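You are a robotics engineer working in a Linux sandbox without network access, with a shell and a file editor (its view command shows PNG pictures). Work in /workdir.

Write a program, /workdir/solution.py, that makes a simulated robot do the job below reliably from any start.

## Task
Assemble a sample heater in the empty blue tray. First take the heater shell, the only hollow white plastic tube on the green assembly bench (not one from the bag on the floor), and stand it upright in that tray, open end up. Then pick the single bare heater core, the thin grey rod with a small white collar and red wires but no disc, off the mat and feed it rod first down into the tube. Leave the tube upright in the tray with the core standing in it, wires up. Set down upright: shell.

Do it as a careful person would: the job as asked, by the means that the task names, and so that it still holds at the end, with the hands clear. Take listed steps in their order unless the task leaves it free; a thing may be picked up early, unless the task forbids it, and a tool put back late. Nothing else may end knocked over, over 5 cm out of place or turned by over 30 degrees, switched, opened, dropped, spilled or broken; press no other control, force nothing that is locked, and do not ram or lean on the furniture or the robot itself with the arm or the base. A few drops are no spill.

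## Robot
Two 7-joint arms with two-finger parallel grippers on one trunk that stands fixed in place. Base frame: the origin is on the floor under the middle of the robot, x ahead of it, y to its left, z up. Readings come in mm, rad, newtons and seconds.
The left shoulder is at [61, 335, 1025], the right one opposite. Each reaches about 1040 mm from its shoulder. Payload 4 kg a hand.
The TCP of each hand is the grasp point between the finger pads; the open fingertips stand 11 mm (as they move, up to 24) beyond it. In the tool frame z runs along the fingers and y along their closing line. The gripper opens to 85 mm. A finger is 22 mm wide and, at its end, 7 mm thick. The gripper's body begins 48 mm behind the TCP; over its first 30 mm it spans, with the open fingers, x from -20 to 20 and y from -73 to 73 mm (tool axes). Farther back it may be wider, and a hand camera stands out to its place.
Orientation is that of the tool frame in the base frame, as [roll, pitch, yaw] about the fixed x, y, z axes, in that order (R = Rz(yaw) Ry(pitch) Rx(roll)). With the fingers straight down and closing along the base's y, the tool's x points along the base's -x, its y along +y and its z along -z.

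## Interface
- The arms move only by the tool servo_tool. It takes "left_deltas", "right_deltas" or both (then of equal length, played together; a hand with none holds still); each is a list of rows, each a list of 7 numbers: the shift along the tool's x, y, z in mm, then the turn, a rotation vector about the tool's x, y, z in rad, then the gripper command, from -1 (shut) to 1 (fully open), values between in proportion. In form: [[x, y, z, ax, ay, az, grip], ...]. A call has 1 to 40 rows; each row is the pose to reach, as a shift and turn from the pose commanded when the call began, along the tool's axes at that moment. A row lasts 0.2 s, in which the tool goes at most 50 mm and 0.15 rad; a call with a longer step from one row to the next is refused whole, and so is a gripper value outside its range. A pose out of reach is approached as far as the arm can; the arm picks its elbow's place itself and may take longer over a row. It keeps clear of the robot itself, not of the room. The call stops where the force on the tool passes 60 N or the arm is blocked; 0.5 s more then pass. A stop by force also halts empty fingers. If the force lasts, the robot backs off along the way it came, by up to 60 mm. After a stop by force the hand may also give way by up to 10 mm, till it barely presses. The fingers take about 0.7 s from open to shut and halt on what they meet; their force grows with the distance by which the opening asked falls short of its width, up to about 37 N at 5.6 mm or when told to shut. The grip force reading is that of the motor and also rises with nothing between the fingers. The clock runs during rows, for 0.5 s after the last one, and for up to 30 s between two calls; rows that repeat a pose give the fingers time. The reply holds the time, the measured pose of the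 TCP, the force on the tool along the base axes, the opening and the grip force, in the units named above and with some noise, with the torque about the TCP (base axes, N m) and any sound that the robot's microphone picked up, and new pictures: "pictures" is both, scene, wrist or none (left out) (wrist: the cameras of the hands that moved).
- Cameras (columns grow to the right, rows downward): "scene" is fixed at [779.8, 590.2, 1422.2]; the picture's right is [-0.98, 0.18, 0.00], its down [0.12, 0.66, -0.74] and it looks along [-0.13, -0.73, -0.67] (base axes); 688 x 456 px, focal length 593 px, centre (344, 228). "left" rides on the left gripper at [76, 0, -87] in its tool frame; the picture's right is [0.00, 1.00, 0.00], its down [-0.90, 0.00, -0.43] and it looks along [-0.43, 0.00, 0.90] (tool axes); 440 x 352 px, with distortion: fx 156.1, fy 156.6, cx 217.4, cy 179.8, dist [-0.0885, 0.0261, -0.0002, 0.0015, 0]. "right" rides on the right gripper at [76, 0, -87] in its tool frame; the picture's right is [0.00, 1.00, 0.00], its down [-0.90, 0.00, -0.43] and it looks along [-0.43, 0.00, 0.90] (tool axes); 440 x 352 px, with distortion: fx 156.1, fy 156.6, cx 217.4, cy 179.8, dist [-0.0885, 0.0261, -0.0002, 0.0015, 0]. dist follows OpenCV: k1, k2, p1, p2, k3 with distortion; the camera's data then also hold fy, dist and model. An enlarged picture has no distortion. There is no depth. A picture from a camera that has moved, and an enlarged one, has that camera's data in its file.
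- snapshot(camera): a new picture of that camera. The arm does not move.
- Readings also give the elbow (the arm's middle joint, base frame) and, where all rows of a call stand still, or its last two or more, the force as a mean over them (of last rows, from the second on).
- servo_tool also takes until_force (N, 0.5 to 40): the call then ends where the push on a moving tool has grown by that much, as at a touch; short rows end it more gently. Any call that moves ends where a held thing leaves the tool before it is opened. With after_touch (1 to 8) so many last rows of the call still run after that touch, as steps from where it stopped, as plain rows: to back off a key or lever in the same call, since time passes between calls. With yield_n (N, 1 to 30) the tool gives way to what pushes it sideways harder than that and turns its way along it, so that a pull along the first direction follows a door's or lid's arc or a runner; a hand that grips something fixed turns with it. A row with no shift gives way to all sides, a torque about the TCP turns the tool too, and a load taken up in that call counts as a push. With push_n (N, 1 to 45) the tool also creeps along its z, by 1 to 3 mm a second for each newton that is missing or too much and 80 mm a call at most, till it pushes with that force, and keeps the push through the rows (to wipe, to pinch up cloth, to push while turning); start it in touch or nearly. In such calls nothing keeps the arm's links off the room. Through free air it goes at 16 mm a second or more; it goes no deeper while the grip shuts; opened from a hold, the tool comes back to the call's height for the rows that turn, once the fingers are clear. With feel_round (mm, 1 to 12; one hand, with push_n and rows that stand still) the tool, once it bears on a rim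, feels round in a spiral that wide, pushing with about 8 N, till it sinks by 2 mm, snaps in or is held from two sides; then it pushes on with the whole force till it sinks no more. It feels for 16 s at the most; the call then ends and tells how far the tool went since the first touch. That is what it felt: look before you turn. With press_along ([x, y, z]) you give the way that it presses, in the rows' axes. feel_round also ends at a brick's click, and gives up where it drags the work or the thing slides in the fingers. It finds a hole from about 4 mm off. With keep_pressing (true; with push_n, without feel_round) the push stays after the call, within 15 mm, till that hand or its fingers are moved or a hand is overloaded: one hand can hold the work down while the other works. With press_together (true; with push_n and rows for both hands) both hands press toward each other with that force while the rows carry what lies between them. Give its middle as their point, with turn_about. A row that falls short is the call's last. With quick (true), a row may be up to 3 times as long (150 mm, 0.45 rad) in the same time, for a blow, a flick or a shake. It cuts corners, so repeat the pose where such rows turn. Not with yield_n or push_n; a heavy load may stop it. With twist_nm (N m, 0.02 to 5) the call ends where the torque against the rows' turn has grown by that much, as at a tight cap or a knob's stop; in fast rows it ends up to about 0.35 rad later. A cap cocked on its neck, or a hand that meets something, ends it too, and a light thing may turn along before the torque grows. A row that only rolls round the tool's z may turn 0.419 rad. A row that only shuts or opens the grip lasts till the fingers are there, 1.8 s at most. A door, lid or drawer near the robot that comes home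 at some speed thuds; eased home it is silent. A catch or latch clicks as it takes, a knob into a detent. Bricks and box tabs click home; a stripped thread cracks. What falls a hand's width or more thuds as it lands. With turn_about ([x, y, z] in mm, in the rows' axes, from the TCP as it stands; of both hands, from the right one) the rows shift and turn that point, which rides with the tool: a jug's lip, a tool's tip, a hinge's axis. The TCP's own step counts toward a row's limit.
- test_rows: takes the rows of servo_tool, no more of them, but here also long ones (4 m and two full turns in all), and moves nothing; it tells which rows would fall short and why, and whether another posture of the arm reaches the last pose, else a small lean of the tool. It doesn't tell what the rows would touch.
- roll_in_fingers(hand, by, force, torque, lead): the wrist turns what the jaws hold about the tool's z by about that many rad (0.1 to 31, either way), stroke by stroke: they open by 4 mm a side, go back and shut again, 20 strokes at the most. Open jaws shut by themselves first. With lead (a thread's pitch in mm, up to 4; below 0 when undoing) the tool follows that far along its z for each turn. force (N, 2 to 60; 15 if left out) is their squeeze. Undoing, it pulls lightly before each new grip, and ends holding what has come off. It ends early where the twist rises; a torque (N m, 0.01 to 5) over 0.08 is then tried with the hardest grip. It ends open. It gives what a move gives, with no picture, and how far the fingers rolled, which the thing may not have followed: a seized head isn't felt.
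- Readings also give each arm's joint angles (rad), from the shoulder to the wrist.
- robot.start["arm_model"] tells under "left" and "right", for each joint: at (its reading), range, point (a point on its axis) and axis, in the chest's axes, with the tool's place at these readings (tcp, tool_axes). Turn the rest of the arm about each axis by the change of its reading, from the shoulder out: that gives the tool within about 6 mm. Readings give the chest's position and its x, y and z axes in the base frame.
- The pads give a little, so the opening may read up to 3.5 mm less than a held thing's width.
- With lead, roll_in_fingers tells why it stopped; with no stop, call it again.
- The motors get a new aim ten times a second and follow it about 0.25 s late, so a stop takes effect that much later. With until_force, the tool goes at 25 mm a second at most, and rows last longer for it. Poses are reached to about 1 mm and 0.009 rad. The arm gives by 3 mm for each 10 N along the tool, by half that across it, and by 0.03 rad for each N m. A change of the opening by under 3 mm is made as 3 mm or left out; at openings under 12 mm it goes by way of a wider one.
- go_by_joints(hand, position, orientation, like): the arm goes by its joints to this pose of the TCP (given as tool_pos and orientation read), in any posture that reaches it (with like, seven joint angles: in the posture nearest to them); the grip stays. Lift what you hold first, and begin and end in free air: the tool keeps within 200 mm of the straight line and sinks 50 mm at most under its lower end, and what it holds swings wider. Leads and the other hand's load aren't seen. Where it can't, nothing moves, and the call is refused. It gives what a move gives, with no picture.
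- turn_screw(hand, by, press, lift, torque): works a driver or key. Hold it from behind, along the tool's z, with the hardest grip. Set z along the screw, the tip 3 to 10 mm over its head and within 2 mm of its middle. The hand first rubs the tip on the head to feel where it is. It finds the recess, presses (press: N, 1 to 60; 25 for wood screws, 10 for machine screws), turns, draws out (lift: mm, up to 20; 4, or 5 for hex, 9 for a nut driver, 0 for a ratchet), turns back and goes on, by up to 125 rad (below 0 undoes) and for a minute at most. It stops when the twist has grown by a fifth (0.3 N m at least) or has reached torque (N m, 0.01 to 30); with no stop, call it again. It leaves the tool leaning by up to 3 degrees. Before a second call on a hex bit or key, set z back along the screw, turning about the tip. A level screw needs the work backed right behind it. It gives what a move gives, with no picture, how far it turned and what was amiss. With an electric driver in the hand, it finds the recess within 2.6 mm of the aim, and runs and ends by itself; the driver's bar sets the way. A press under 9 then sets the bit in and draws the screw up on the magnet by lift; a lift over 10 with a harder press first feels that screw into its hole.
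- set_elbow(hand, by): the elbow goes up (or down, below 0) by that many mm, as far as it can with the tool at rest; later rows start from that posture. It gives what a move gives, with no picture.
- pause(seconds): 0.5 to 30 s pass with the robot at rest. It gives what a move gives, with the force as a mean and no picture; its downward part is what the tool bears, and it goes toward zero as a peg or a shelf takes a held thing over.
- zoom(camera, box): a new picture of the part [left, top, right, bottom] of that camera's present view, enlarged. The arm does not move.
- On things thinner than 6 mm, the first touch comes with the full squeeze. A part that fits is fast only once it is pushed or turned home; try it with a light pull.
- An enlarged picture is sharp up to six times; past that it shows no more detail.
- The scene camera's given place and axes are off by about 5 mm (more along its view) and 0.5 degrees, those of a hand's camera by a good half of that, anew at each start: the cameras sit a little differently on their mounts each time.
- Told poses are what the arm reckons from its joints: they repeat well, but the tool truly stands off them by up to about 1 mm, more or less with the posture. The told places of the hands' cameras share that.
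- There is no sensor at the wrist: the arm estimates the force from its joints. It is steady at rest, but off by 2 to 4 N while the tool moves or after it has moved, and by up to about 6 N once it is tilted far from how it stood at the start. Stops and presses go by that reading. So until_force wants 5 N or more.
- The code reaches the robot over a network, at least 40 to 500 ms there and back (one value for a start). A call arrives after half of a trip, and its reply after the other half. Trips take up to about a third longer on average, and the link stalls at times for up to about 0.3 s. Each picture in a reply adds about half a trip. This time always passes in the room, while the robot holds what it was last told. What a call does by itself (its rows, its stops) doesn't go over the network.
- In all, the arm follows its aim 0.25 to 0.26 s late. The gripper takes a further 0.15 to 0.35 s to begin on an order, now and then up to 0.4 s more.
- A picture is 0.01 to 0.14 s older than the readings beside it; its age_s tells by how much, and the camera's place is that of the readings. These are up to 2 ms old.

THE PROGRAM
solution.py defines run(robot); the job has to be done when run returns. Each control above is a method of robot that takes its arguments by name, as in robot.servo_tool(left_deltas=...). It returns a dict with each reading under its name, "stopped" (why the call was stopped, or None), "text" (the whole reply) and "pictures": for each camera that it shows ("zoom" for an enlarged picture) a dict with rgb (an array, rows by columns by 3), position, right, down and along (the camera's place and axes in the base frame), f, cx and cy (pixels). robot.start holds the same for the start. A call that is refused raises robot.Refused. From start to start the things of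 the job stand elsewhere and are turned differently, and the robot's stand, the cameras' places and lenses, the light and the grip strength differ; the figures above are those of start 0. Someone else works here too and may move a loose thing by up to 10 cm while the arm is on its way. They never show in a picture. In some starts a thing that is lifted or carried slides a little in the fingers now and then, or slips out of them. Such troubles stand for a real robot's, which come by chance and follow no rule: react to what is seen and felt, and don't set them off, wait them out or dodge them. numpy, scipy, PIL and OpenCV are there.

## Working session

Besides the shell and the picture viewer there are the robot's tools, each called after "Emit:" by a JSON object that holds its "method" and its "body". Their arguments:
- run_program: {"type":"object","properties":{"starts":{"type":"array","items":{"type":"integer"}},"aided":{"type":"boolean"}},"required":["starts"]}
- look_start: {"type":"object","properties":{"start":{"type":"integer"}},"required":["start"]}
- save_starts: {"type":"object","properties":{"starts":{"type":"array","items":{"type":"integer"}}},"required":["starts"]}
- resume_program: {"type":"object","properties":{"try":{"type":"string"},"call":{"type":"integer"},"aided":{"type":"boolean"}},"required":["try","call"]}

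Start 0 reads:
clock: 0.0
left_tool_pos: [444.7, 116.7, 1047.8]
left_orientation: [3.142, 0.0, 3.14]
left_force: [0.0, 0.0, 0.0]
left_moment: [0.0, 0.0, 0.0]
left_gripper_width: 85.3
left_gripper_force: 0.1
left_joint angles: [0.138, 0.37, -0.534, 1.45, 0.188, 1.372, 2.463]
left_elbow: [209.0, 316.0, 1417.9]
right_tool_pos: [496.0, -223.3, 1023.3]
right_orientation: [-3.14, 0.002, 3.14]
right_force: [0.0, 0.0, 0.0]
right_moment: [0.0, 0.0, 0.0]
right_gripper_width: 85.3
right_gripper_force: 0.0
right_joint angles: [-0.351, 0.517, -0.949, 1.473, 0.424, 1.368, 2.52]
right_elbow: [247.9, -407.1, 1393.0]
chest position: [-0.2, 0.0, 1024.7]
chest axes: [[1.0, -0.0002, 0.0], [0.0002, 1.0, 0.0], [0.0, 0.0, 1.0]]
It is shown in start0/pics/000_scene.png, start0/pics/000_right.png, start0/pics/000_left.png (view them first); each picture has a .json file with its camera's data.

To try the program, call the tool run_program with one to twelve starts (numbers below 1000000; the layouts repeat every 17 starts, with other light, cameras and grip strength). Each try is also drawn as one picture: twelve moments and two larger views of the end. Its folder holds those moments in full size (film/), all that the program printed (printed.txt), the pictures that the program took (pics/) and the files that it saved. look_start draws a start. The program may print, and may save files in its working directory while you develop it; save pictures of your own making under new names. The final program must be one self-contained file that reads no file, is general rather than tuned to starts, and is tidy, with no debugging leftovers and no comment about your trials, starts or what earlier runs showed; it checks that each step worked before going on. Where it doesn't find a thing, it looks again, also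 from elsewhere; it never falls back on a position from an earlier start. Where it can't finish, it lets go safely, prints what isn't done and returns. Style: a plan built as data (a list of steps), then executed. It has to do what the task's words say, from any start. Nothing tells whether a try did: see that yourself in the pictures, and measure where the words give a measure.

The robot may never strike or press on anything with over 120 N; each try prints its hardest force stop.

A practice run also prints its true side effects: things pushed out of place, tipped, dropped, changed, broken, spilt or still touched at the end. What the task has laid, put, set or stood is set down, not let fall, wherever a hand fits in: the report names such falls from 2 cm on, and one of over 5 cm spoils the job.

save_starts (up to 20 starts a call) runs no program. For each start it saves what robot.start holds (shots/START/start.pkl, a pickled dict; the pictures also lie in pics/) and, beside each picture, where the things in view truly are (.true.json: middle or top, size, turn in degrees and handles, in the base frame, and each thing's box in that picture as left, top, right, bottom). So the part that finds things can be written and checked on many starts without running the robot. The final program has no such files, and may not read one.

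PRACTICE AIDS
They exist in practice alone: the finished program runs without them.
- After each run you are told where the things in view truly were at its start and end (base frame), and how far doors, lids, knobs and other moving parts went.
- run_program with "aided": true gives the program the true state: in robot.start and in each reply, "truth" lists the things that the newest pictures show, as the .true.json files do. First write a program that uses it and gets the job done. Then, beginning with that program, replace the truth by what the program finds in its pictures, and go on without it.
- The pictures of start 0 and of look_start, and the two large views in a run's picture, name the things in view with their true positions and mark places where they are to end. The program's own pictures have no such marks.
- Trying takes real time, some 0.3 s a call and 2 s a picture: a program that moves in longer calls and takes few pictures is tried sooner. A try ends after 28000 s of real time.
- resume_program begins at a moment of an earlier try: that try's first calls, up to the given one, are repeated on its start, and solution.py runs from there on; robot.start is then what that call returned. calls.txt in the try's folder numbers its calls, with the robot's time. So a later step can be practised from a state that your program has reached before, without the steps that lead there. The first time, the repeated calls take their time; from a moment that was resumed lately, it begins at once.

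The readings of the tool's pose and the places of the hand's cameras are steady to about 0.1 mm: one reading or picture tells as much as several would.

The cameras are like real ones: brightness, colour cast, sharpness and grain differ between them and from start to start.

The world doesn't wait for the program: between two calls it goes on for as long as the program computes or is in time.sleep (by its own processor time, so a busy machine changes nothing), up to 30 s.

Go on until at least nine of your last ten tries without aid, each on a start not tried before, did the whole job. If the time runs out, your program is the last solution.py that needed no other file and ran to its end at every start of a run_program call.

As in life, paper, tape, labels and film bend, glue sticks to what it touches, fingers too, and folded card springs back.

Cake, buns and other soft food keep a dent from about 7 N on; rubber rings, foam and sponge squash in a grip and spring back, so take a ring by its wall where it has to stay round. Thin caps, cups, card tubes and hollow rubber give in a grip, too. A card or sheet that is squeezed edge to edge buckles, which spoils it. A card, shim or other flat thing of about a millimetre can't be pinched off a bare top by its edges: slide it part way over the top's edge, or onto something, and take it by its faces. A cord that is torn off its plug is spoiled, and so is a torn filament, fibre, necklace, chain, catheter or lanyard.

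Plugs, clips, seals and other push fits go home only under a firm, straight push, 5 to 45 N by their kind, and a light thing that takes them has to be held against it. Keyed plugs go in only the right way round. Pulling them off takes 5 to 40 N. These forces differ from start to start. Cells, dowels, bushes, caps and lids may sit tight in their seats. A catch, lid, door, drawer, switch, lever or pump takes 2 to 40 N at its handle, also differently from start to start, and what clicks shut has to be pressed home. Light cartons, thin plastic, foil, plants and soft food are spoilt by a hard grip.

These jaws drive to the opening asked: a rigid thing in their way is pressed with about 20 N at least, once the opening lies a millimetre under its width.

```bash
cd /workdir; ls -laR . | head -50; cat start0/pics/*.json; nproc; free -g; python3 -V; pip list 2>/dev/null
```

```text
.:
total 16
drwxr-xr-x  4 agent agent 4096 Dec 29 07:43 .
drwxr-xr-x 22 root  root  4096 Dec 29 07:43 ..
drwxr-xr-x  2 agent agent 4096 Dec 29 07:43 pics
drwxr-xr-x  3 agent agent 4096 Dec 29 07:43 start0

./pics:
total 8
drwxr-xr-x 2 agent agent 4096 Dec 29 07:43 .
drwxr-xr-x 4 agent agent 4096 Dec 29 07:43 ..

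./start0:
total 12
drwxr-xr-x 3 agent agent 4096 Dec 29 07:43 .
drwxr-xr-x 4 agent agent 4096 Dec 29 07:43 ..
drwxr-xr-x 2 agent agent 4096 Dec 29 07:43 pics

./start0/pics:
total 856
drwxr-xr-x 2 agent agent   4096 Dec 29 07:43 .
drwxr-xr-x 3 agent agent   4096 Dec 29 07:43 ..
-rw-r--r-- 1 agent agent    273 Jan  1  1970 000_left.json
-rw-r--r-- 1 agent agent 197422 Jan  1  1970 000_left.png
-rw-r--r-- 1 agent agent    274 Jan  1  1970 000_right.json
-rw-r--r-- 1 agent agent 195152 Jan  1  1970 000_right.png
-rw-r--r-- 1 agent agent    194 Jan  1  1970 000_scene.json
-rw-r--r-- 1 agent agent 456990 Jan  1  1970 000_scene.png
{"position": [367.7, 115.6, 1134.3], "right": [0.001, 1.0, -0.0003], "down": [0.9021, -0.0007, 0.4315], "along": [0.4315, -0.0007, -0.9021], "f": 156.1, "cx": 217.4, "cy": 179.8, "fy": 156.6, "dist": [-0.0885, 0.0261, -0.0002, 0.0015, 0], "model": "radial", "age_s": 0.092}{"position": [419.3, -222.4, 1110.2], "right": [0.0015, 1.0, -0.0008], "down": [0.9016, -0.001, 0.4326], "along": [0.4326, -0.0014, -0.9016], "f": 156.1, "cx": 217.4, "cy": 179.8, "fy": 156.6, "dist": [-0.0885, 0.0261, -0.0002, 0.0015, 0], "model": "radial", "age_s": 0.115}{"position": [779.8, 590.2, 1422.2], "right": [-0.9845, 0.1753, 0.0], "down": [0.118, 0.6628, -0.7394], "along": [-0.1296, -0.728, -0.6732], "f": 592.6, "cx": 344.0, "cy": 228.0, "age_s": 0.091}2
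               total        used        free      shared  buff/cache   available
Mem:               3           0           3           0           0           3
Swap:              0           0           0
Python 3.13.15
```

View /workdir/start0/pics/000_scene.png

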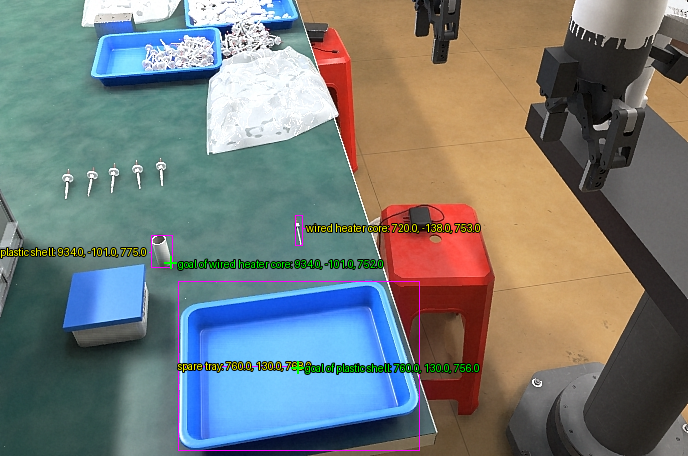

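View /workdir/start0/pics/000_right.png

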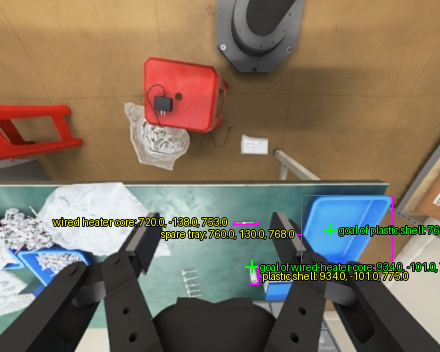

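View /workdir/start0/pics/000_left.png

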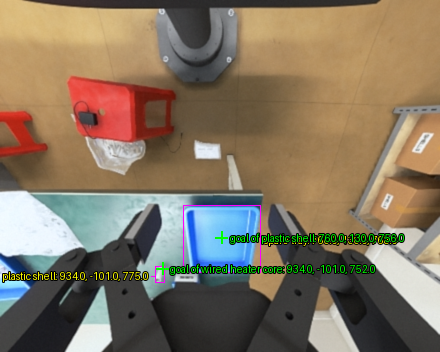

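Emit:
{"method": "save_starts", "body": {"starts": [0,1,2,3,4,5,6,7,8,9,10,11,12,13,14,15,16]}}

```text
shots/0: start.pkl, pics/000_scene.true.json, pics/000_right.true.json, pics/000_left.true.json
shots/1: start.pkl, pics/000_scene.true.json, pics/000_right.true.json, pics/000_left.true.json
shots/2: start.pkl, pics/000_scene.true.json, pics/000_right.true.json, pics/000_left.true.json
shots/3: start.pkl, pics/000_scene.true.json, pics/000_right.true.json, pics/000_left.true.json
shots/4: start.pkl, pics/000_scene.true.json, pics/000_right.true.json, pics/000_left.true.json
shots/5: start.pkl, pics/000_scene.true.json, pics/000_right.true.json, pics/000_left.true.json
shots/6: start.pkl, pics/000_scene.true.json, pics/000_right.true.json, pics/000_left.true.json
shots/7: start.pkl, pics/000_scene.true.json, pics/000_right.true.json, pics/000_left.true.json
shots/8: start.pkl, pics/000_scene.true.json, pics/000_right.true.json, pics/000_left.true.json
shots/9: start.pkl, pics/000_scene.true.json, pics/000_right.true.json, pics/000_left.true.json
shots/10: start.pkl, pics/000_scene.true.json, pics/000_right.true.json, pics/000_left.true.json
shots/11: start.pkl, pics/000_scene.true.json, pics/000_right.true.json, pics/000_left.true.json
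shots/12: start.pkl, pics/000_scene.true.json, pics/000_right.true.json, pics/000_left.true.json
shots/13: start.pkl, pics/000_scene.true.json, pics/000_right.true.json, pics/000_left.true.json
shots/14: start.pkl, pics/000_scene.true.json, pics/000_right.true.json, pics/000_left.true.json
shots/15: start.pkl, pics/000_scene.true.json, pics/000_right.true.json, pics/000_left.true.json
shots/16: start.pkl, pics/000_scene.true.json, pics/000_right.true.json, pics/000_left.true.json
```

```bash
cd /workdir; ls shots/0 shots/0/pics; cat shots/0/pics/*.true.json; python3 -c "
import pickle,numpy as np
d=pickle.load(open('shots/0/start.pkl','rb'))
for k,v in d.items():
    if k=='pictures':
        for c,p in v.items(): print(c,{a:(b if a!='rgb' else b.shape) for a,b in p.items()})
    else: print(k,repr(v))
import cv2,scipy,PIL; print(cv2.__version__,scipy.__version__,np.__version__)
"; python3 -c "import matplotlib"; python3 -c "import sklearn"; python3 -c "import torch"
```

```text
shots/0:
pics
start.pkl

shots/0/pics:
000_left.json
000_left.png
000_left.true.json
000_right.json
000_right.png
000_right.true.json
000_scene.json
000_scene.png
000_scene.true.json
{"time_s": 0.0, "things": [{"name": "plastic shell", "centre": [934.0, -101.0, 775.0], "size": [21.0, 20.0, 50.0], "yaw": 174.0, "tilt": 0, "foot_top_z": [750.0, 800.0], "box": [155, 266, 164, 282]}, {"name": "spare tray", "centre": [760.0, 130.0, 768.0], "size": [215.0, 285.0, 36.0], "yaw": -90.0, "tilt": 0, "foot_top_z": [750.0, 786.0], "box": [183, 205, 260, 272]}, {"name": "wired heater core", "centre": [720.0, -138.0, 753.0], "size": [6.0, 6.0, 74.0], "yaw": 0.0, "tilt": 89, "foot_top_z": [749.0, 757.0]}, {"name": "first shell bore", "top": [934.0, -101.0, 752.0], "size": [19.0, 19.0], "yaw": 174.0}]}{"time_s":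 0.0, "things": [{"name": "plastic shell", "centre": [934.0, -101.0, 775.0], "size": [21.0, 20.0, 50.0], "yaw": 174.0, "tilt": 0, "foot_top_z": [750.0, 800.0], "box": [249, 266, 258, 284]}, {"name": "spare tray", "centre": [760.0, 130.0, 768.0], "size": [215.0, 285.0, 36.0], "yaw": -90.0, "tilt": 0, "foot_top_z": [750.0, 786.0], "box": [301, 195, 392, 267]}, {"name": "wired heater core", "centre": [720.0, -138.0, 753.0], "size": [6.0, 6.0, 74.0], "yaw": 0.0, "tilt": 89, "foot_top_z": [749.0, 757.0], "box": [234, 221, 258, 224]}, {"name": "first shell bore", "top": [934.0, -101.0, 752.0], "size": [19.0, 19.0], "yaw": 174.0}]}{"time_s": 0.0, "things": [{"name": "plastic shell", "centre": [934.0, -101.0, 775.0], "size": [21.0, 20.0, 50.0], "yaw": 174.0, "tilt": 0, "foot_top_z": [750.0, 800.0], "box": [151, 235, 172, 267]}, {"name": "spare tray", "centre": [760.0, 130.0, 768.0], "size": [215.0, 285.0, 36.0], "yaw": -90.0, "tilt": 0, "foot_top_z": [750.0, 786.0], "box": [178, 281, 419, 450]}, {"name": "wired heater core", "centre": [720.0, -138.0, 753.0], "size": [6.0, 6.0, 74.0], "yaw": 0.0, "tilt": 89, "foot_top_z": [749.0, 757.0], "box": [295, 215, 302, 245]}, {"name": "first shell bore", "top": [934.0, -101.0, 752.0], "size": [19.0, 19.0], "yaw": 174.0}]}stopped None
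text 'clock: 0.0\nleft_tool_pos: [444.7, 116.7, 1047.8]\nleft_orientation: [3.142, 0.0, 3.14]\nleft_force: [0.0, 0.0, 0.0]\nleft_moment: [0.0, 0.0, 0.0]\nleft_gripper_width: 85.3\nleft_gripper_force: 0.1\nleft_joint angles: [0.138, 0.37, -0.534, 1.45, 0.188, 1.372, 2.463]\nleft_elbow: [209.0, 316.0, 1417.9]\nright_tool_pos: [496.0, -223.3, 1023.3]\nright_orientation: [-3.14, 0.002, 3.14]\nright_force: [0.0, 0.0, 0.0]\nright_moment: [0.0, 0.0, 0.0]\nright_gripper_width: 85.3\nright_gripper_force: 0.0\nright_joint angles: [-0.351, 0.517, -0.949, 1.473, 0.424, 1.368, 2.52]\nright_elbow: [247.9, -407.1, 1393.0]\nchest position: [-0.2, 0.0, 1024.7]\nchest axes: [[1.0, -0.0002, 0.0], [0.0002, 1.0, 0.0], [0.0, 0.0, 1.0]]'
clock 0.0
left_tool_pos [444.7, 116.7, 1047.8]
left_orientation [3.142, 0.0, 3.14]
left_force [0.0, 0.0, 0.0]
left_moment [0.0, 0.0, 0.0]
left_gripper_width 85.3
left_gripper_force 0.1
left_joint angles [0.138, 0.37, -0.534, 1.45, 0.188, 1.372, 2.463]
left_elbow [209.0, 316.0, 1417.9]
right_tool_pos [496.0, -223.3, 1023.3]
right_orientation [-3.14, 0.002, 3.14]
right_force [0.0, 0.0, 0.0]
right_moment [0.0, 0.0, 0.0]
right_gripper_width 85.3
right_gripper_force 0.0
right_joint angles [-0.351, 0.517, -0.949, 1.473, 0.424, 1.368, 2.52]
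right_elbow [247.9, -407.1, 1393.0]
chest position [-0.2, 0.0, 1024.7]
chest axes [[1.0, -0.0002, 0.0], [0.0002, 1.0, 0.0], [0.0, 0.0, 1.0]]
scene {'position': array([ 779.8,  590.2, 1422.2]), 'right': array([-0.9845,  0.1753,  0.    ]), 'down': array([ 0.118 ,  0.6628, -0.7394]), 'along': array([-0.1296, -0.728 , -0.6732]), 'f': 592.6, 'cx': 344.0, 'cy': 228.0, 'age_s': 0.091, 'rgb': (456, 688, 3)}
right {'position': array([ 419.3, -222.4, 1110.2]), 'right': array([ 1.5e-03,  1.0e+00, -8.0e-04]), 'down': array([ 0.9016, -0.001 ,  0.4326]), 'along': array([ 0.4326, -0.0014, -0.9016]), 'f': 156.1, 'cx': 217.4, 'cy': 179.8, 'fy': 156.6, 'dist': array([-0.0885,  0.0261, -0.0002,  0.0015,  0.    ]), 'model': 'radial', 'age_s': 0.115, 'rgb': (352, 440, 3)}
left {'position': array([ 367.7,  115.6, 1134.3]), 'right': array([ 1.e-03,  1.e+00, -3.e-04]), 'down': array([ 9.021e-01, -7.000e-04,  4.315e-01]), 'along': array([ 4.315e-01, -7.000e-04, -9.021e-01]), 'f': 156.1, 'cx': 217.4, 'cy': 179.8, 'fy': 156.6, 'dist': array([-0.0885,  0.0261, -0.0002,  0.0015,  0.    ]), 'model': 'radial', 'age_s': 0.092, 'rgb': (352, 440, 3)}
arm_model {'left': {'at': [0.13806, 0.37053, -0.53355, 1.45037, 0.18919, 1.37148, 2.46318], 'range': [[-3.05433, 3.05433], [-2.19911, 2.19911], [-3.05433, 3.05433], [0.03491, 2.53073], [-3.05433, 3.05433], [-2.04204, 2.04204], [-3.05433, 3.05433]], 'point': [[60.0, 330.0, -128.4], [60.7, 335.3, 0.0], [137.1, 331.2, 196.1], [208.8, 315.6, 393.4], [364.0, 182.3, 353.4], [444.7, 116.9, 332.5], [444.7, 116.8, 165.0]], 'axis': [[0.0, 0.0, -1.0], [0.1377, 0.9905, 0.0], [0.3586, -0.0498, 0.9322], [0.5881, 0.7876, -0.1841], [0.7628, -0.6157, -0.1975], [0.6281, 0.7781, 0.0003], [0.0007, -0.0001, -1.0]], 'slides': [False, False, False, False, False, False, False], 'tcp':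 [444.8, 116.8, 23.0], 'tool_axes': [[-1.0, 0.0007, -0.0007], [0.0007, 1.0, -0.0001], [0.0007, -0.0001, -1.0]]}, 'right': {'at': [-0.35011, 0.51627, -0.94859, 1.47253, 0.42394, 1.36747, 2.51938], 'range': [[-3.05433, 3.05433], [-2.19911, 2.19911], [-3.05433, 3.05433], [0.03491, 2.53073], [-3.05433, 3.05433], [-2.04204, 2.04204], [-3.05433, 3.05433]], 'point': [[60.0, -330.0, -128.4], [58.2, -335.0, 0.0], [153.5, -376.7, 183.0], [248.1, -407.3, 368.5], [411.2, -283.4, 329.2], [495.5, -222.9, 307.9], [495.7, -222.9, 140.4]], 'axis': [[0.0, 0.0, 1.0], [0.3431, 0.9393, 0.0], [-0.4637, 0.1693, -0.8697], [-0.4639, 0.7899, 0.4011], [-0.7967, -0.5699, 0.2009], [-0.5822, 0.8131, -0.0021], [-0.002, 0.0011, 1.0]], 'slides': [False, False, False, False, False, False, False], 'tcp': [496.0, -223.1, -1.6], 'tool_axes': [[-1.0, 0.0008, -0.002], [0.0008, 1.0, -0.0011], [0.002, -0.0011, -1.0]]}}
4.12.0 1.16.1 2.3.5Traceback (most recent call last):
  File "<string>", line 1, in <module>
    import matplotlib
ModuleNotFoundError: No module named 'matplotlib'
Traceback (most recent call last):
  File "<string>", line 1, in <module>
    import sklearn
ModuleNotFoundError: No module named 'sklearn'
Traceback (most recent call last):
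  File "<string>", line 1, in <module>
    import torch
ModuleNotFoundError: No module named 'torch'
```

```bash
cd /workdir; python3 -c "
import pickle,json,numpy as np
from PIL import Image
ims=[]
for s in range(17):
    d=pickle.load(open(f'shots/{s}/start.pkl','rb'))
    t=json.load(open(f'shots/{s}/pics/000_scene.true.json'))
    print(s,d['pictures']['scene']['position'],d['pictures']['scene']['f'],d['left_tool_pos'],d['right_tool_pos'],d['chest position'])
    print('   ',t)
    ims.append(d['pictures']['scene']['rgb'])
for k in range(3):
    g=ims[k*6:k*6+6]
    while len(g)<6: g.append(g[0]*0)
    Image.fromarray(np.vstack([np.hstack(g[i*2:i*2+2]) for i in range(3)])).save(f'/tmp/m{k}.png')
"
```

```text
0 [ 779.8  590.2 1422.2] 592.6 [444.7, 116.7, 1047.8] [496.0, -223.3, 1023.3] [-0.2, 0.0, 1024.7]
    {'time_s': 0.0, 'things': [{'name': 'plastic shell', 'centre': [934.0, -101.0, 775.0], 'size': [21.0, 20.0, 50.0], 'yaw': 174.0, 'tilt': 0, 'foot_top_z': [750.0, 800.0], 'box': [151, 235, 172, 267]}, {'name': 'spare tray', 'centre': [760.0, 130.0, 768.0], 'size': [215.0, 285.0, 36.0], 'yaw': -90.0, 'tilt': 0, 'foot_top_z': [750.0, 786.0], 'box': [178, 281, 419, 450]}, {'name': 'wired heater core', 'centre': [720.0, -138.0, 753.0], 'size': [6.0, 6.0, 74.0], 'yaw': 0.0, 'tilt': 89, 'foot_top_z': [749.0, 757.0], 'box': [295, 215, 302, 245]}, {'name': 'first shell bore', 'top': [934.0, -101.0, 752.0], 'size': [19.0, 19.0], 'yaw': 174.0}]}
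1 [1216.2  335.7 1344.2] 619.3 [509.1, 189.5, 990.3] [522.4, -149.1, 1005.8] [-0.1, 0.0, 1024.9]
    {'time_s': 0.0, 'things': [{'name': 'plastic shell', 'centre': [883.0, 35.0, 775.0], 'size': [21.0, 20.0, 50.0], 'yaw': -52.0, 'tilt': 0, 'foot_top_z': [750.0, 800.0], 'box': [203, 366, 228, 408]}, {'name': 'spare tray', 'centre': [715.0, 179.0, 768.0], 'size': [215.0, 285.0, 36.0], 'yaw': -91.0, 'tilt': 0, 'foot_top_z': [750.0, 786.0], 'box': [262, 236, 501, 444]}, {'name': 'wired heater core', 'centre': [720.0, -88.0, 753.0], 'size': [6.0, 6.0, 74.0], 'yaw': 0.0, 'tilt': 89, 'foot_top_z': [749.0, 757.0], 'box': [187, 273, 232, 290]}, {'name': 'first shell bore', 'top': [883.0, 35.0, 752.0], 'size': [19.0, 19.0], 'yaw': -52.0}]}
2 [ 677.2  638.7 1301.1] 626.4 [444.7, 116.3, 1084.5] [473.0, -267.8, 1079.9] [0.0, -0.0, 1024.8]
    {'time_s': 0.0, 'things': [{'name': 'plastic shell', 'centre': [788.0, -67.0, 775.0], 'size': [21.0, 20.0, 50.0], 'yaw': -92.0, 'tilt': 0, 'foot_top_z': [750.0, 800.0], 'box': [184, 261, 204, 298]}, {'name': 'spare tray', 'centre': [683.0, 96.0, 768.0], 'size': [215.0, 285.0, 36.0], 'yaw': 88.0, 'tilt': 0, 'foot_top_z': [750.0, 786.0], 'box': [136, 290, 408, 441]}, {'name': 'wired heater core', 'centre': [670.0, -138.0, 753.0], 'size': [6.0, 6.0, 74.0], 'yaw': 0.0, 'tilt': 89, 'foot_top_z': [749.0, 757.0], 'box': [277, 244, 281, 274]}, {'name': 'first shell bore', 'top': [788.0, -67.0, 752.0], 'size': [19.0, 19.0], 'yaw': -92.0}]}
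3 [1164.3  305.8 1547.5] 599.7 [516.4, 168.9, 1030.1] [453.7, -299.6, 1076.3] [-0.0, -0.0, 1024.8]
    {'time_s': 0.0, 'things': [{'name': 'plastic shell', 'centre': [925.0, -128.0, 775.0], 'size': [21.0, 20.0, 50.0], 'yaw': 159.0, 'tilt': 0, 'foot_top_z': [750.0, 800.0], 'box': [176, 394, 197, 425]}, {'name': 'spare tray', 'centre': [716.0, 95.0, 768.0], 'size': [215.0, 285.0, 36.0], 'yaw': -12.0, 'tilt': 0, 'foot_top_z': [750.0, 786.0], 'box': [287, 292, 519, 456]}, {'name': 'wired heater core', 'centre': [720.0, -138.0, 753.0], 'size': [6.0, 6.0, 74.0], 'yaw': 0.0, 'tilt': 89, 'foot_top_z': [749.0, 757.0], 'box': [259, 311, 294, 333]}, {'name': 'first shell bore', 'top': [925.0, -128.0, 752.0], 'size': [19.0, 19.0], 'yaw': 159.0}]}
4 [ 817.9  591.  1369. ] 574.7 [450.8, 91.4, 1042.8] [523.9, -344.8, 991.0] [0.0, 0.1, 1024.7]
    {'time_s': 0.0, 'things': [{'name': 'plastic shell', 'centre': [915.0, -214.0, 775.0], 'size': [21.0, 20.0, 50.0], 'yaw': 90.0, 'tilt': 0, 'foot_top_z': [750.0, 800.0], 'box': [154, 227, 172, 257]}, {'name': 'spare tray', 'centre': [685.0, 82.0, 768.0], 'size': [215.0, 285.0, 36.0], 'yaw': 170.0, 'tilt': 0, 'foot_top_z': [750.0, 786.0], 'box': [255, 271, 439, 446]}, {'name': 'wired heater core', 'centre': [670.0, -188.0, 753.0], 'size': [6.0, 6.0, 74.0], 'yaw': 0.0, 'tilt': 89, 'foot_top_z': [749.0, 757.0], 'box': [307, 229, 316, 255]}, {'name': 'first shell bore', 'top': [915.0, -214.0, 752.0], 'size': [19.0, 19.0], 'yaw': 90.0}, {'name': 'crumpled empty polythene bag', 'centre': [688.0, -627.0, 768.0], 'corners': [[769.0, -778.0, 750.0], [813.0, -431.0, 750.0], [540.0, -525.0, 755.0], [607.0, -779.0, 756.0]], 'top_z': 819.0, 'box': [212, 84, 337, 178]}, {'name': 'finished heater unit', 'centre': [897.0, -384.0, 757.0], 'size': [18.0, 18.0, 74.0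], 'yaw': 0.0, 'tilt': 81, 'foot_top_z': [740.0, 773.0], 'box': [169, 186, 178, 208]}]}
5 [1081.1  294.  1484.5] 593.3 [428.6, 168.7, 1073.0] [473.6, -267.1, 1014.6] [0.1, 0.0, 1024.6]
    {'time_s': 0.0, 'things': [{'name': 'plastic shell', 'centre': [831.0, -63.0, 775.0], 'size': [21.0, 20.0, 50.0], 'yaw': 30.0, 'tilt': 0, 'foot_top_z': [750.0, 800.0], 'box': [196, 352, 217, 384]}, {'name': 'spare tray', 'centre': [717.0, 113.0, 768.0], 'size': [215.0, 285.0, 36.0], 'yaw': -81.0, 'tilt': 0, 'foot_top_z': [750.0, 786.0], 'box': [248, 265, 464, 456]}, {'name': 'wired heater core', 'centre': [720.0, -138.0, 753.0], 'size': [6.0, 6.0, 74.0], 'yaw': 0.0, 'tilt': 89, 'foot_top_z': [749.0, 757.0], 'box': [201, 288, 238, 309]}, {'name': 'first shell bore', 'top': [831.0, -63.0, 752.0], 'size': [19.0, 19.0], 'yaw': 30.0}]}
6 [1283.1  -91.5 1344.6] 593.7 [499.3, 214.6, 976.5] [513.7, -176.7, 982.7] [-0.1, -0.0, 1024.8]
    {'time_s': 0.0, 'things': [{'name': 'plastic shell', 'centre': [864.0, -84.0, 775.0], 'size': [21.0, 20.0, 50.0], 'yaw': 156.0, 'tilt': 0, 'foot_top_z': [750.0, 800.0], 'box': [274, 366, 295, 408]}, {'name': 'spare tray', 'centre': [732.0, 168.0, 768.0], 'size': [215.0, 285.0, 36.0], 'yaw': -100.0, 'tilt': 0, 'foot_top_z': [750.0, 786.0], 'box': [375, 211, 566, 366]}, {'name': 'wired heater core', 'centre': [720.0, -88.0, 753.0], 'size': [6.0, 6.0, 74.0], 'yaw': 0.0, 'tilt': 89, 'foot_top_z': [749.0, 757.0], 'box': [244, 307, 299, 315]}, {'name': 'first shell bore', 'top': [864.0, -84.0, 752.0], 'size': [19.0, 19.0], 'yaw': 156.0}]}
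7 [ 893.  -659.3 1423.4] 506.9 [442.1, 125.1, 1058.1] [449.8, -305.7, 1067.5] [-0.1, 0.1, 1024.9]
    {'time_s': 0.0, 'things': [{'name': 'plastic shell', 'centre': [877.0, -239.0, 775.0], 'size': [21.0, 20.0, 50.0], 'yaw': 19.0, 'tilt': 0, 'foot_top_z': [750.0, 800.0], 'box': [464, 380, 485, 412]}, {'name': 'spare tray', 'centre': [757.0, 6.0, 768.0], 'size': [215.0, 285.0, 36.0], 'yaw': 91.0, 'tilt': 0, 'foot_top_z': [750.0, 786.0], 'box': [358, 201, 542, 326]}, {'name': 'wired heater core', 'centre': [720.0, -188.0, 753.0], 'size': [6.0, 6.0, 74.0], 'yaw': 0.0, 'tilt': 89, 'foot_top_z': [749.0, 757.0], 'box': [376, 321, 395, 354]}, {'name': 'first shell bore', 'top': [877.0, -239.0, 752.0], 'size': [19.0, 19.0], 'yaw': 19.0}]}
8 [ 996.9  619.8 1326. ] 626.4 [515.8, 171.5, 1000.1] [478.0, -259.1, 1049.6] [0.1, 0.0, 1024.9]
    {'time_s': 0.0, 'things': [{'name': 'plastic shell', 'centre': [915.0, -195.0, 775.0], 'size': [21.0, 20.0, 50.0], 'yaw': 126.0, 'tilt': 0, 'foot_top_z': [750.0, 800.0], 'box': [141, 272, 161, 307]}, {'name': 'spare tray', 'centre': [729.0, 84.0, 768.0], 'size': [215.0, 285.0, 36.0], 'yaw': 67.0, 'tilt': 0, 'foot_top_z': [750.0, 786.0], 'box': [223, 306, 472, 440]}, {'name': 'wired heater core', 'centre': [720.0, -188.0, 753.0], 'size': [6.0, 6.0, 74.0], 'yaw': 0.0, 'tilt': 89, 'foot_top_z': [749.0, 757.0], 'box': [267, 261, 284, 285]}, {'name': 'first shell bore', 'top': [915.0, -195.0, 752.0], 'size': [19.0, 19.0], 'yaw': 126.0}]}
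9 [ 997.   423.3 1549.2] 570.2 [419.6, 186.5, 1085.8] [412.4, -204.6, 1083.1] [0.1, -0.0, 1024.9]
    {'time_s': 0.0, 'things': [{'name': 'plastic shell', 'centre': [901.0, -124.0, 775.0], 'size': [21.0, 20.0, 50.0], 'yaw': -63.0, 'tilt': 0, 'foot_top_z': [750.0, 800.0], 'box': [154, 334, 174, 362]}, {'name': 'spare tray', 'centre': [760.0, 130.0, 768.0], 'size': [215.0, 285.0, 36.0], 'yaw': -90.0, 'tilt': 0, 'foot_top_z': [750.0, 786.0], 'box': [217, 315, 454, 456]}, {'name': 'wired heater core', 'centre': [720.0, -138.0, 753.0], 'size': [6.0, 6.0, 74.0], 'yaw': 0.0, 'tilt': 89, 'foot_top_z': [749.0, 757.0], 'box': [246, 280, 270, 307]}, {'name': 'first shell bore', 'top': [901.0, -124.0, 752.0], 'size': [19.0, 19.0], 'yaw': -63.0}]}
10 [1029.3  310.3 1559.6] 568.2 [509.6, 188.4, 1026.8] [495.3, -354.7, 990.0] [-0.3, -0.0, 1024.9]
    {'time_s': 0.0, 'things': [{'name': 'plastic shell', 'centre': [879.0, -184.0, 775.0], 'size': [21.0, 20.0, 50.0], 'yaw': 169.0, 'tilt': 0, 'foot_top_z': [750.0, 800.0], 'box': [169, 297, 189, 325]}, {'name': 'spare tray', 'centre': [810.0, 80.0, 768.0], 'size': [215.0, 285.0, 36.0], 'yaw': -90.0, 'tilt': 0, 'foot_top_z': [750.0, 786.0], 'box': [209, 290, 445, 456]}, {'name': 'wired heater core', 'centre': [770.0, -188.0, 753.0], 'size': [6.0, 6.0, 74.0], 'yaw': 0.0, 'tilt': 89, 'foot_top_z': [749.0, 757.0], 'box': [221, 264, 248, 290]}, {'name': 'first shell bore', 'top': [879.0, -184.0, 752.0], 'size': [19.0, 19.0], 'yaw': 169.0}, {'name': 'crumpled empty polythene bag', 'centre': [788.0, -627.0, 768.0], 'corners': [[869.0, -778.0, 750.0], [913.0, -431.0, 750.0], [640.0, -525.0, 755.0], [707.0, -779.0, 756.0]], 'top_z': 819.0, 'box': [9, 89, 177, 245]}]}
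11 [1162.4  247.3 1447.5] 626.4 [445.7, 110.8, 1068.4] [495.8, -377.0, 1043.6] [-0.0, -0.2, 1024.8]
    {'time_s': 0.0, 'things': [{'name': 'plastic shell', 'centre': [861.0, -185.0, 775.0], 'size': [21.0, 20.0, 50.0], 'yaw': -141.0, 'tilt': 0, 'foot_top_z': [750.0, 800.0], 'box': [164, 369, 188, 406]}, {'name': 'spare tray', 'centre': [657.0, 63.0, 768.0], 'size': [215.0, 285.0, 36.0], 'yaw': -17.0, 'tilt': 0, 'foot_top_z': [750.0, 786.0], 'box': [298, 265, 554, 456]}, {'name': 'wired heater core', 'centre': [670.0, -188.0, 753.0], 'size': [6.0, 6.0, 74.0], 'yaw': 0.0, 'tilt': 89, 'foot_top_z': [749.0, 757.0], 'box': [246, 295, 285, 314]}, {'name': 'first shell bore', 'top': [861.0, -185.0, 752.0], 'size': [19.0, 19.0], 'yaw': -141.0}, {'name': 'crumpled empty polythene bag', 'centre': [688.0, -627.0, 768.0], 'corners': [[769.0, -778.0, 750.0], [813.0, -431.0, 750.0], [540.0, -525.0, 755.0], [607.0, -779.0, 756.0]], 'top_z': 819.0, 'box': [0, 151, 160, 303]}]}
12 [ 792.  -593.9 1399.6] 575.9 [432.0, 157.6, 1076.3] [486.7, -242.1, 1010.2] [-0.1, -0.1, 1024.7]
    {'time_s': 0.0, 'things': [{'name': 'plastic shell', 'centre': [836.0, -77.0, 775.0], 'size': [21.0, 20.0, 50.0], 'yaw': 175.0, 'tilt': 0, 'foot_top_z': [750.0, 800.0], 'box': [480, 341, 501, 376]}, {'name': 'spare tray', 'centre': [760.0, 130.0, 768.0], 'size': [215.0, 285.0, 36.0], 'yaw': -90.0, 'tilt': 0, 'foot_top_z': [750.0, 786.0], 'box': [357, 199, 545, 314]}, {'name': 'wired heater core', 'centre': [720.0, -138.0, 753.0], 'size': [6.0, 6.0, 74.0], 'yaw': 0.0, 'tilt': 89, 'foot_top_z': [749.0, 757.0], 'box': [390, 366, 402, 410]}, {'name': 'first shell bore', 'top': [836.0, -77.0, 752.0], 'size': [19.0, 19.0], 'yaw': 175.0}]}
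13 [1066.4 -453.2 1370. ] 535.8 [520.5, 154.0, 1011.0] [502.2, -207.6, 993.0] [-0.1, 0.0, 1024.8]
    {'time_s': 0.0, 'things': [{'name': 'plastic shell', 'centre': [891.0, -100.0, 775.0], 'size': [21.0, 20.0, 50.0], 'yaw': 157.0, 'tilt': 0, 'foot_top_z': [750.0, 800.0], 'box': [442, 371, 464, 408]}, {'name': 'spare tray', 'centre': [728.0, 176.0, 768.0], 'size': [215.0, 285.0, 36.0], 'yaw': 75.0, 'tilt': 0, 'foot_top_z': [750.0, 786.0], 'box': [381, 164, 584, 303]}, {'name': 'wired heater core', 'centre': [720.0, -88.0, 753.0], 'size': [6.0, 6.0, 74.0], 'yaw': 0.0, 'tilt': 89, 'foot_top_z': [749.0, 757.0], 'box': [342, 306, 378, 333]}, {'name': 'first shell bore', 'top': [891.0, -100.0, 752.0], 'size': [19.0, 19.0], 'yaw': 157.0}, {'name': 'crumpled empty polythene bag', 'centre': [739.0, -527.0, 768.0], 'corners': [[819.0, -678.0, 750.0], [863.0, -331.0, 750.0], [590.0, -425.0, 755.0], [657.0, -679.0, 756.0]], 'top_z': 819.0, 'box': [21, 407, 223, 456]}]}
14 [ 801.  -681.4 1310.4] 626.4 [511.9, 181.3, 1001.1] [412.3, -203.3, 1083.2] [-0.0, -0.0, 1024.6]
    {'time_s': 0.0, 'things': [{'name': 'plastic shell', 'centre': [882.0, -134.0, 775.0], 'size': [21.0, 20.0, 50.0], 'yaw': 12.0, 'tilt': 0, 'foot_top_z': [750.0, 800.0], 'box': [531, 351, 557, 394]}, {'name': 'spare tray', 'centre': [712.0, 68.0, 768.0], 'size': [215.0, 285.0, 36.0], 'yaw': -173.0, 'tilt': 0, 'foot_top_z': [750.0, 786.0], 'box': [342, 193, 507, 326]}, {'name': 'wired heater core', 'centre': [670.0, -138.0, 753.0], 'size': [6.0, 6.0, 74.0], 'yaw': 0.0, 'tilt': 89, 'foot_top_z': [749.0, 757.0], 'box': [356, 334, 371, 375]}, {'name': 'first shell bore', 'top': [882.0, -134.0, 752.0], 'size': [19.0, 19.0], 'yaw': 12.0}]}
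15 [ 838.6 -621.2 1422.1] 570.8 [436.4, 144.5, 1074.9] [409.7, -207.8, 1084.0] [-0.1, 0.0, 1024.9]
    {'time_s': 0.0, 'things': [{'name': 'plastic shell', 'centre': [909.0, -126.0, 775.0], 'size': [21.0, 20.0, 50.0], 'yaw': -146.0, 'tilt': 0, 'foot_top_z': [750.0, 800.0], 'box': [510, 377, 534, 412]}, {'name': 'spare tray', 'centre': [670.0, 87.0, 768.0], 'size': [215.0, 285.0, 36.0], 'yaw': -89.0, 'tilt': 0, 'foot_top_z': [750.0, 786.0], 'box': [295, 199, 485, 316]}, {'name': 'wired heater core', 'centre': [670.0, -138.0, 753.0], 'size': [6.0, 6.0, 74.0], 'yaw': 0.0, 'tilt': 89, 'foot_top_z': [749.0, 757.0], 'box': [340, 344, 357, 383]}, {'name': 'first shell bore', 'top': [909.0, -126.0, 752.0], 'size': [19.0, 19.0], 'yaw': -146.0}]}
16 [ 831.6  621.9 1303.1] 604.8 [447.7, 104.8, 1039.3] [488.3, -240.4, 1050.9] [0.2, -0.1, 1024.8]
    {'time_s': 0.0, 'things': [{'name': 'plastic shell', 'centre': [775.0, -101.0, 775.0], 'size': [21.0, 20.0, 50.0], 'yaw': -63.0, 'tilt': 0, 'foot_top_z': [750.0, 800.0], 'box': [202, 258, 220, 293]}, {'name': 'spare tray', 'centre': [710.0, 130.0, 768.0], 'size': [215.0, 285.0, 36.0], 'yaw': -90.0, 'tilt': 0, 'foot_top_z': [750.0, 786.0], 'box': [166, 292, 444, 456]}, {'name': 'wired heater core', 'centre': [670.0, -138.0, 753.0], 'size': [6.0, 6.0, 74.0], 'yaw': 0.0, 'tilt': 89, 'foot_top_z': [749.0, 757.0], 'box': [270, 247, 283, 274]}, {'name': 'first shell bore', 'top': [775.0, -101.0, 752.0], 'size': [19.0, 19.0], 'yaw': -63.0}]}
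```

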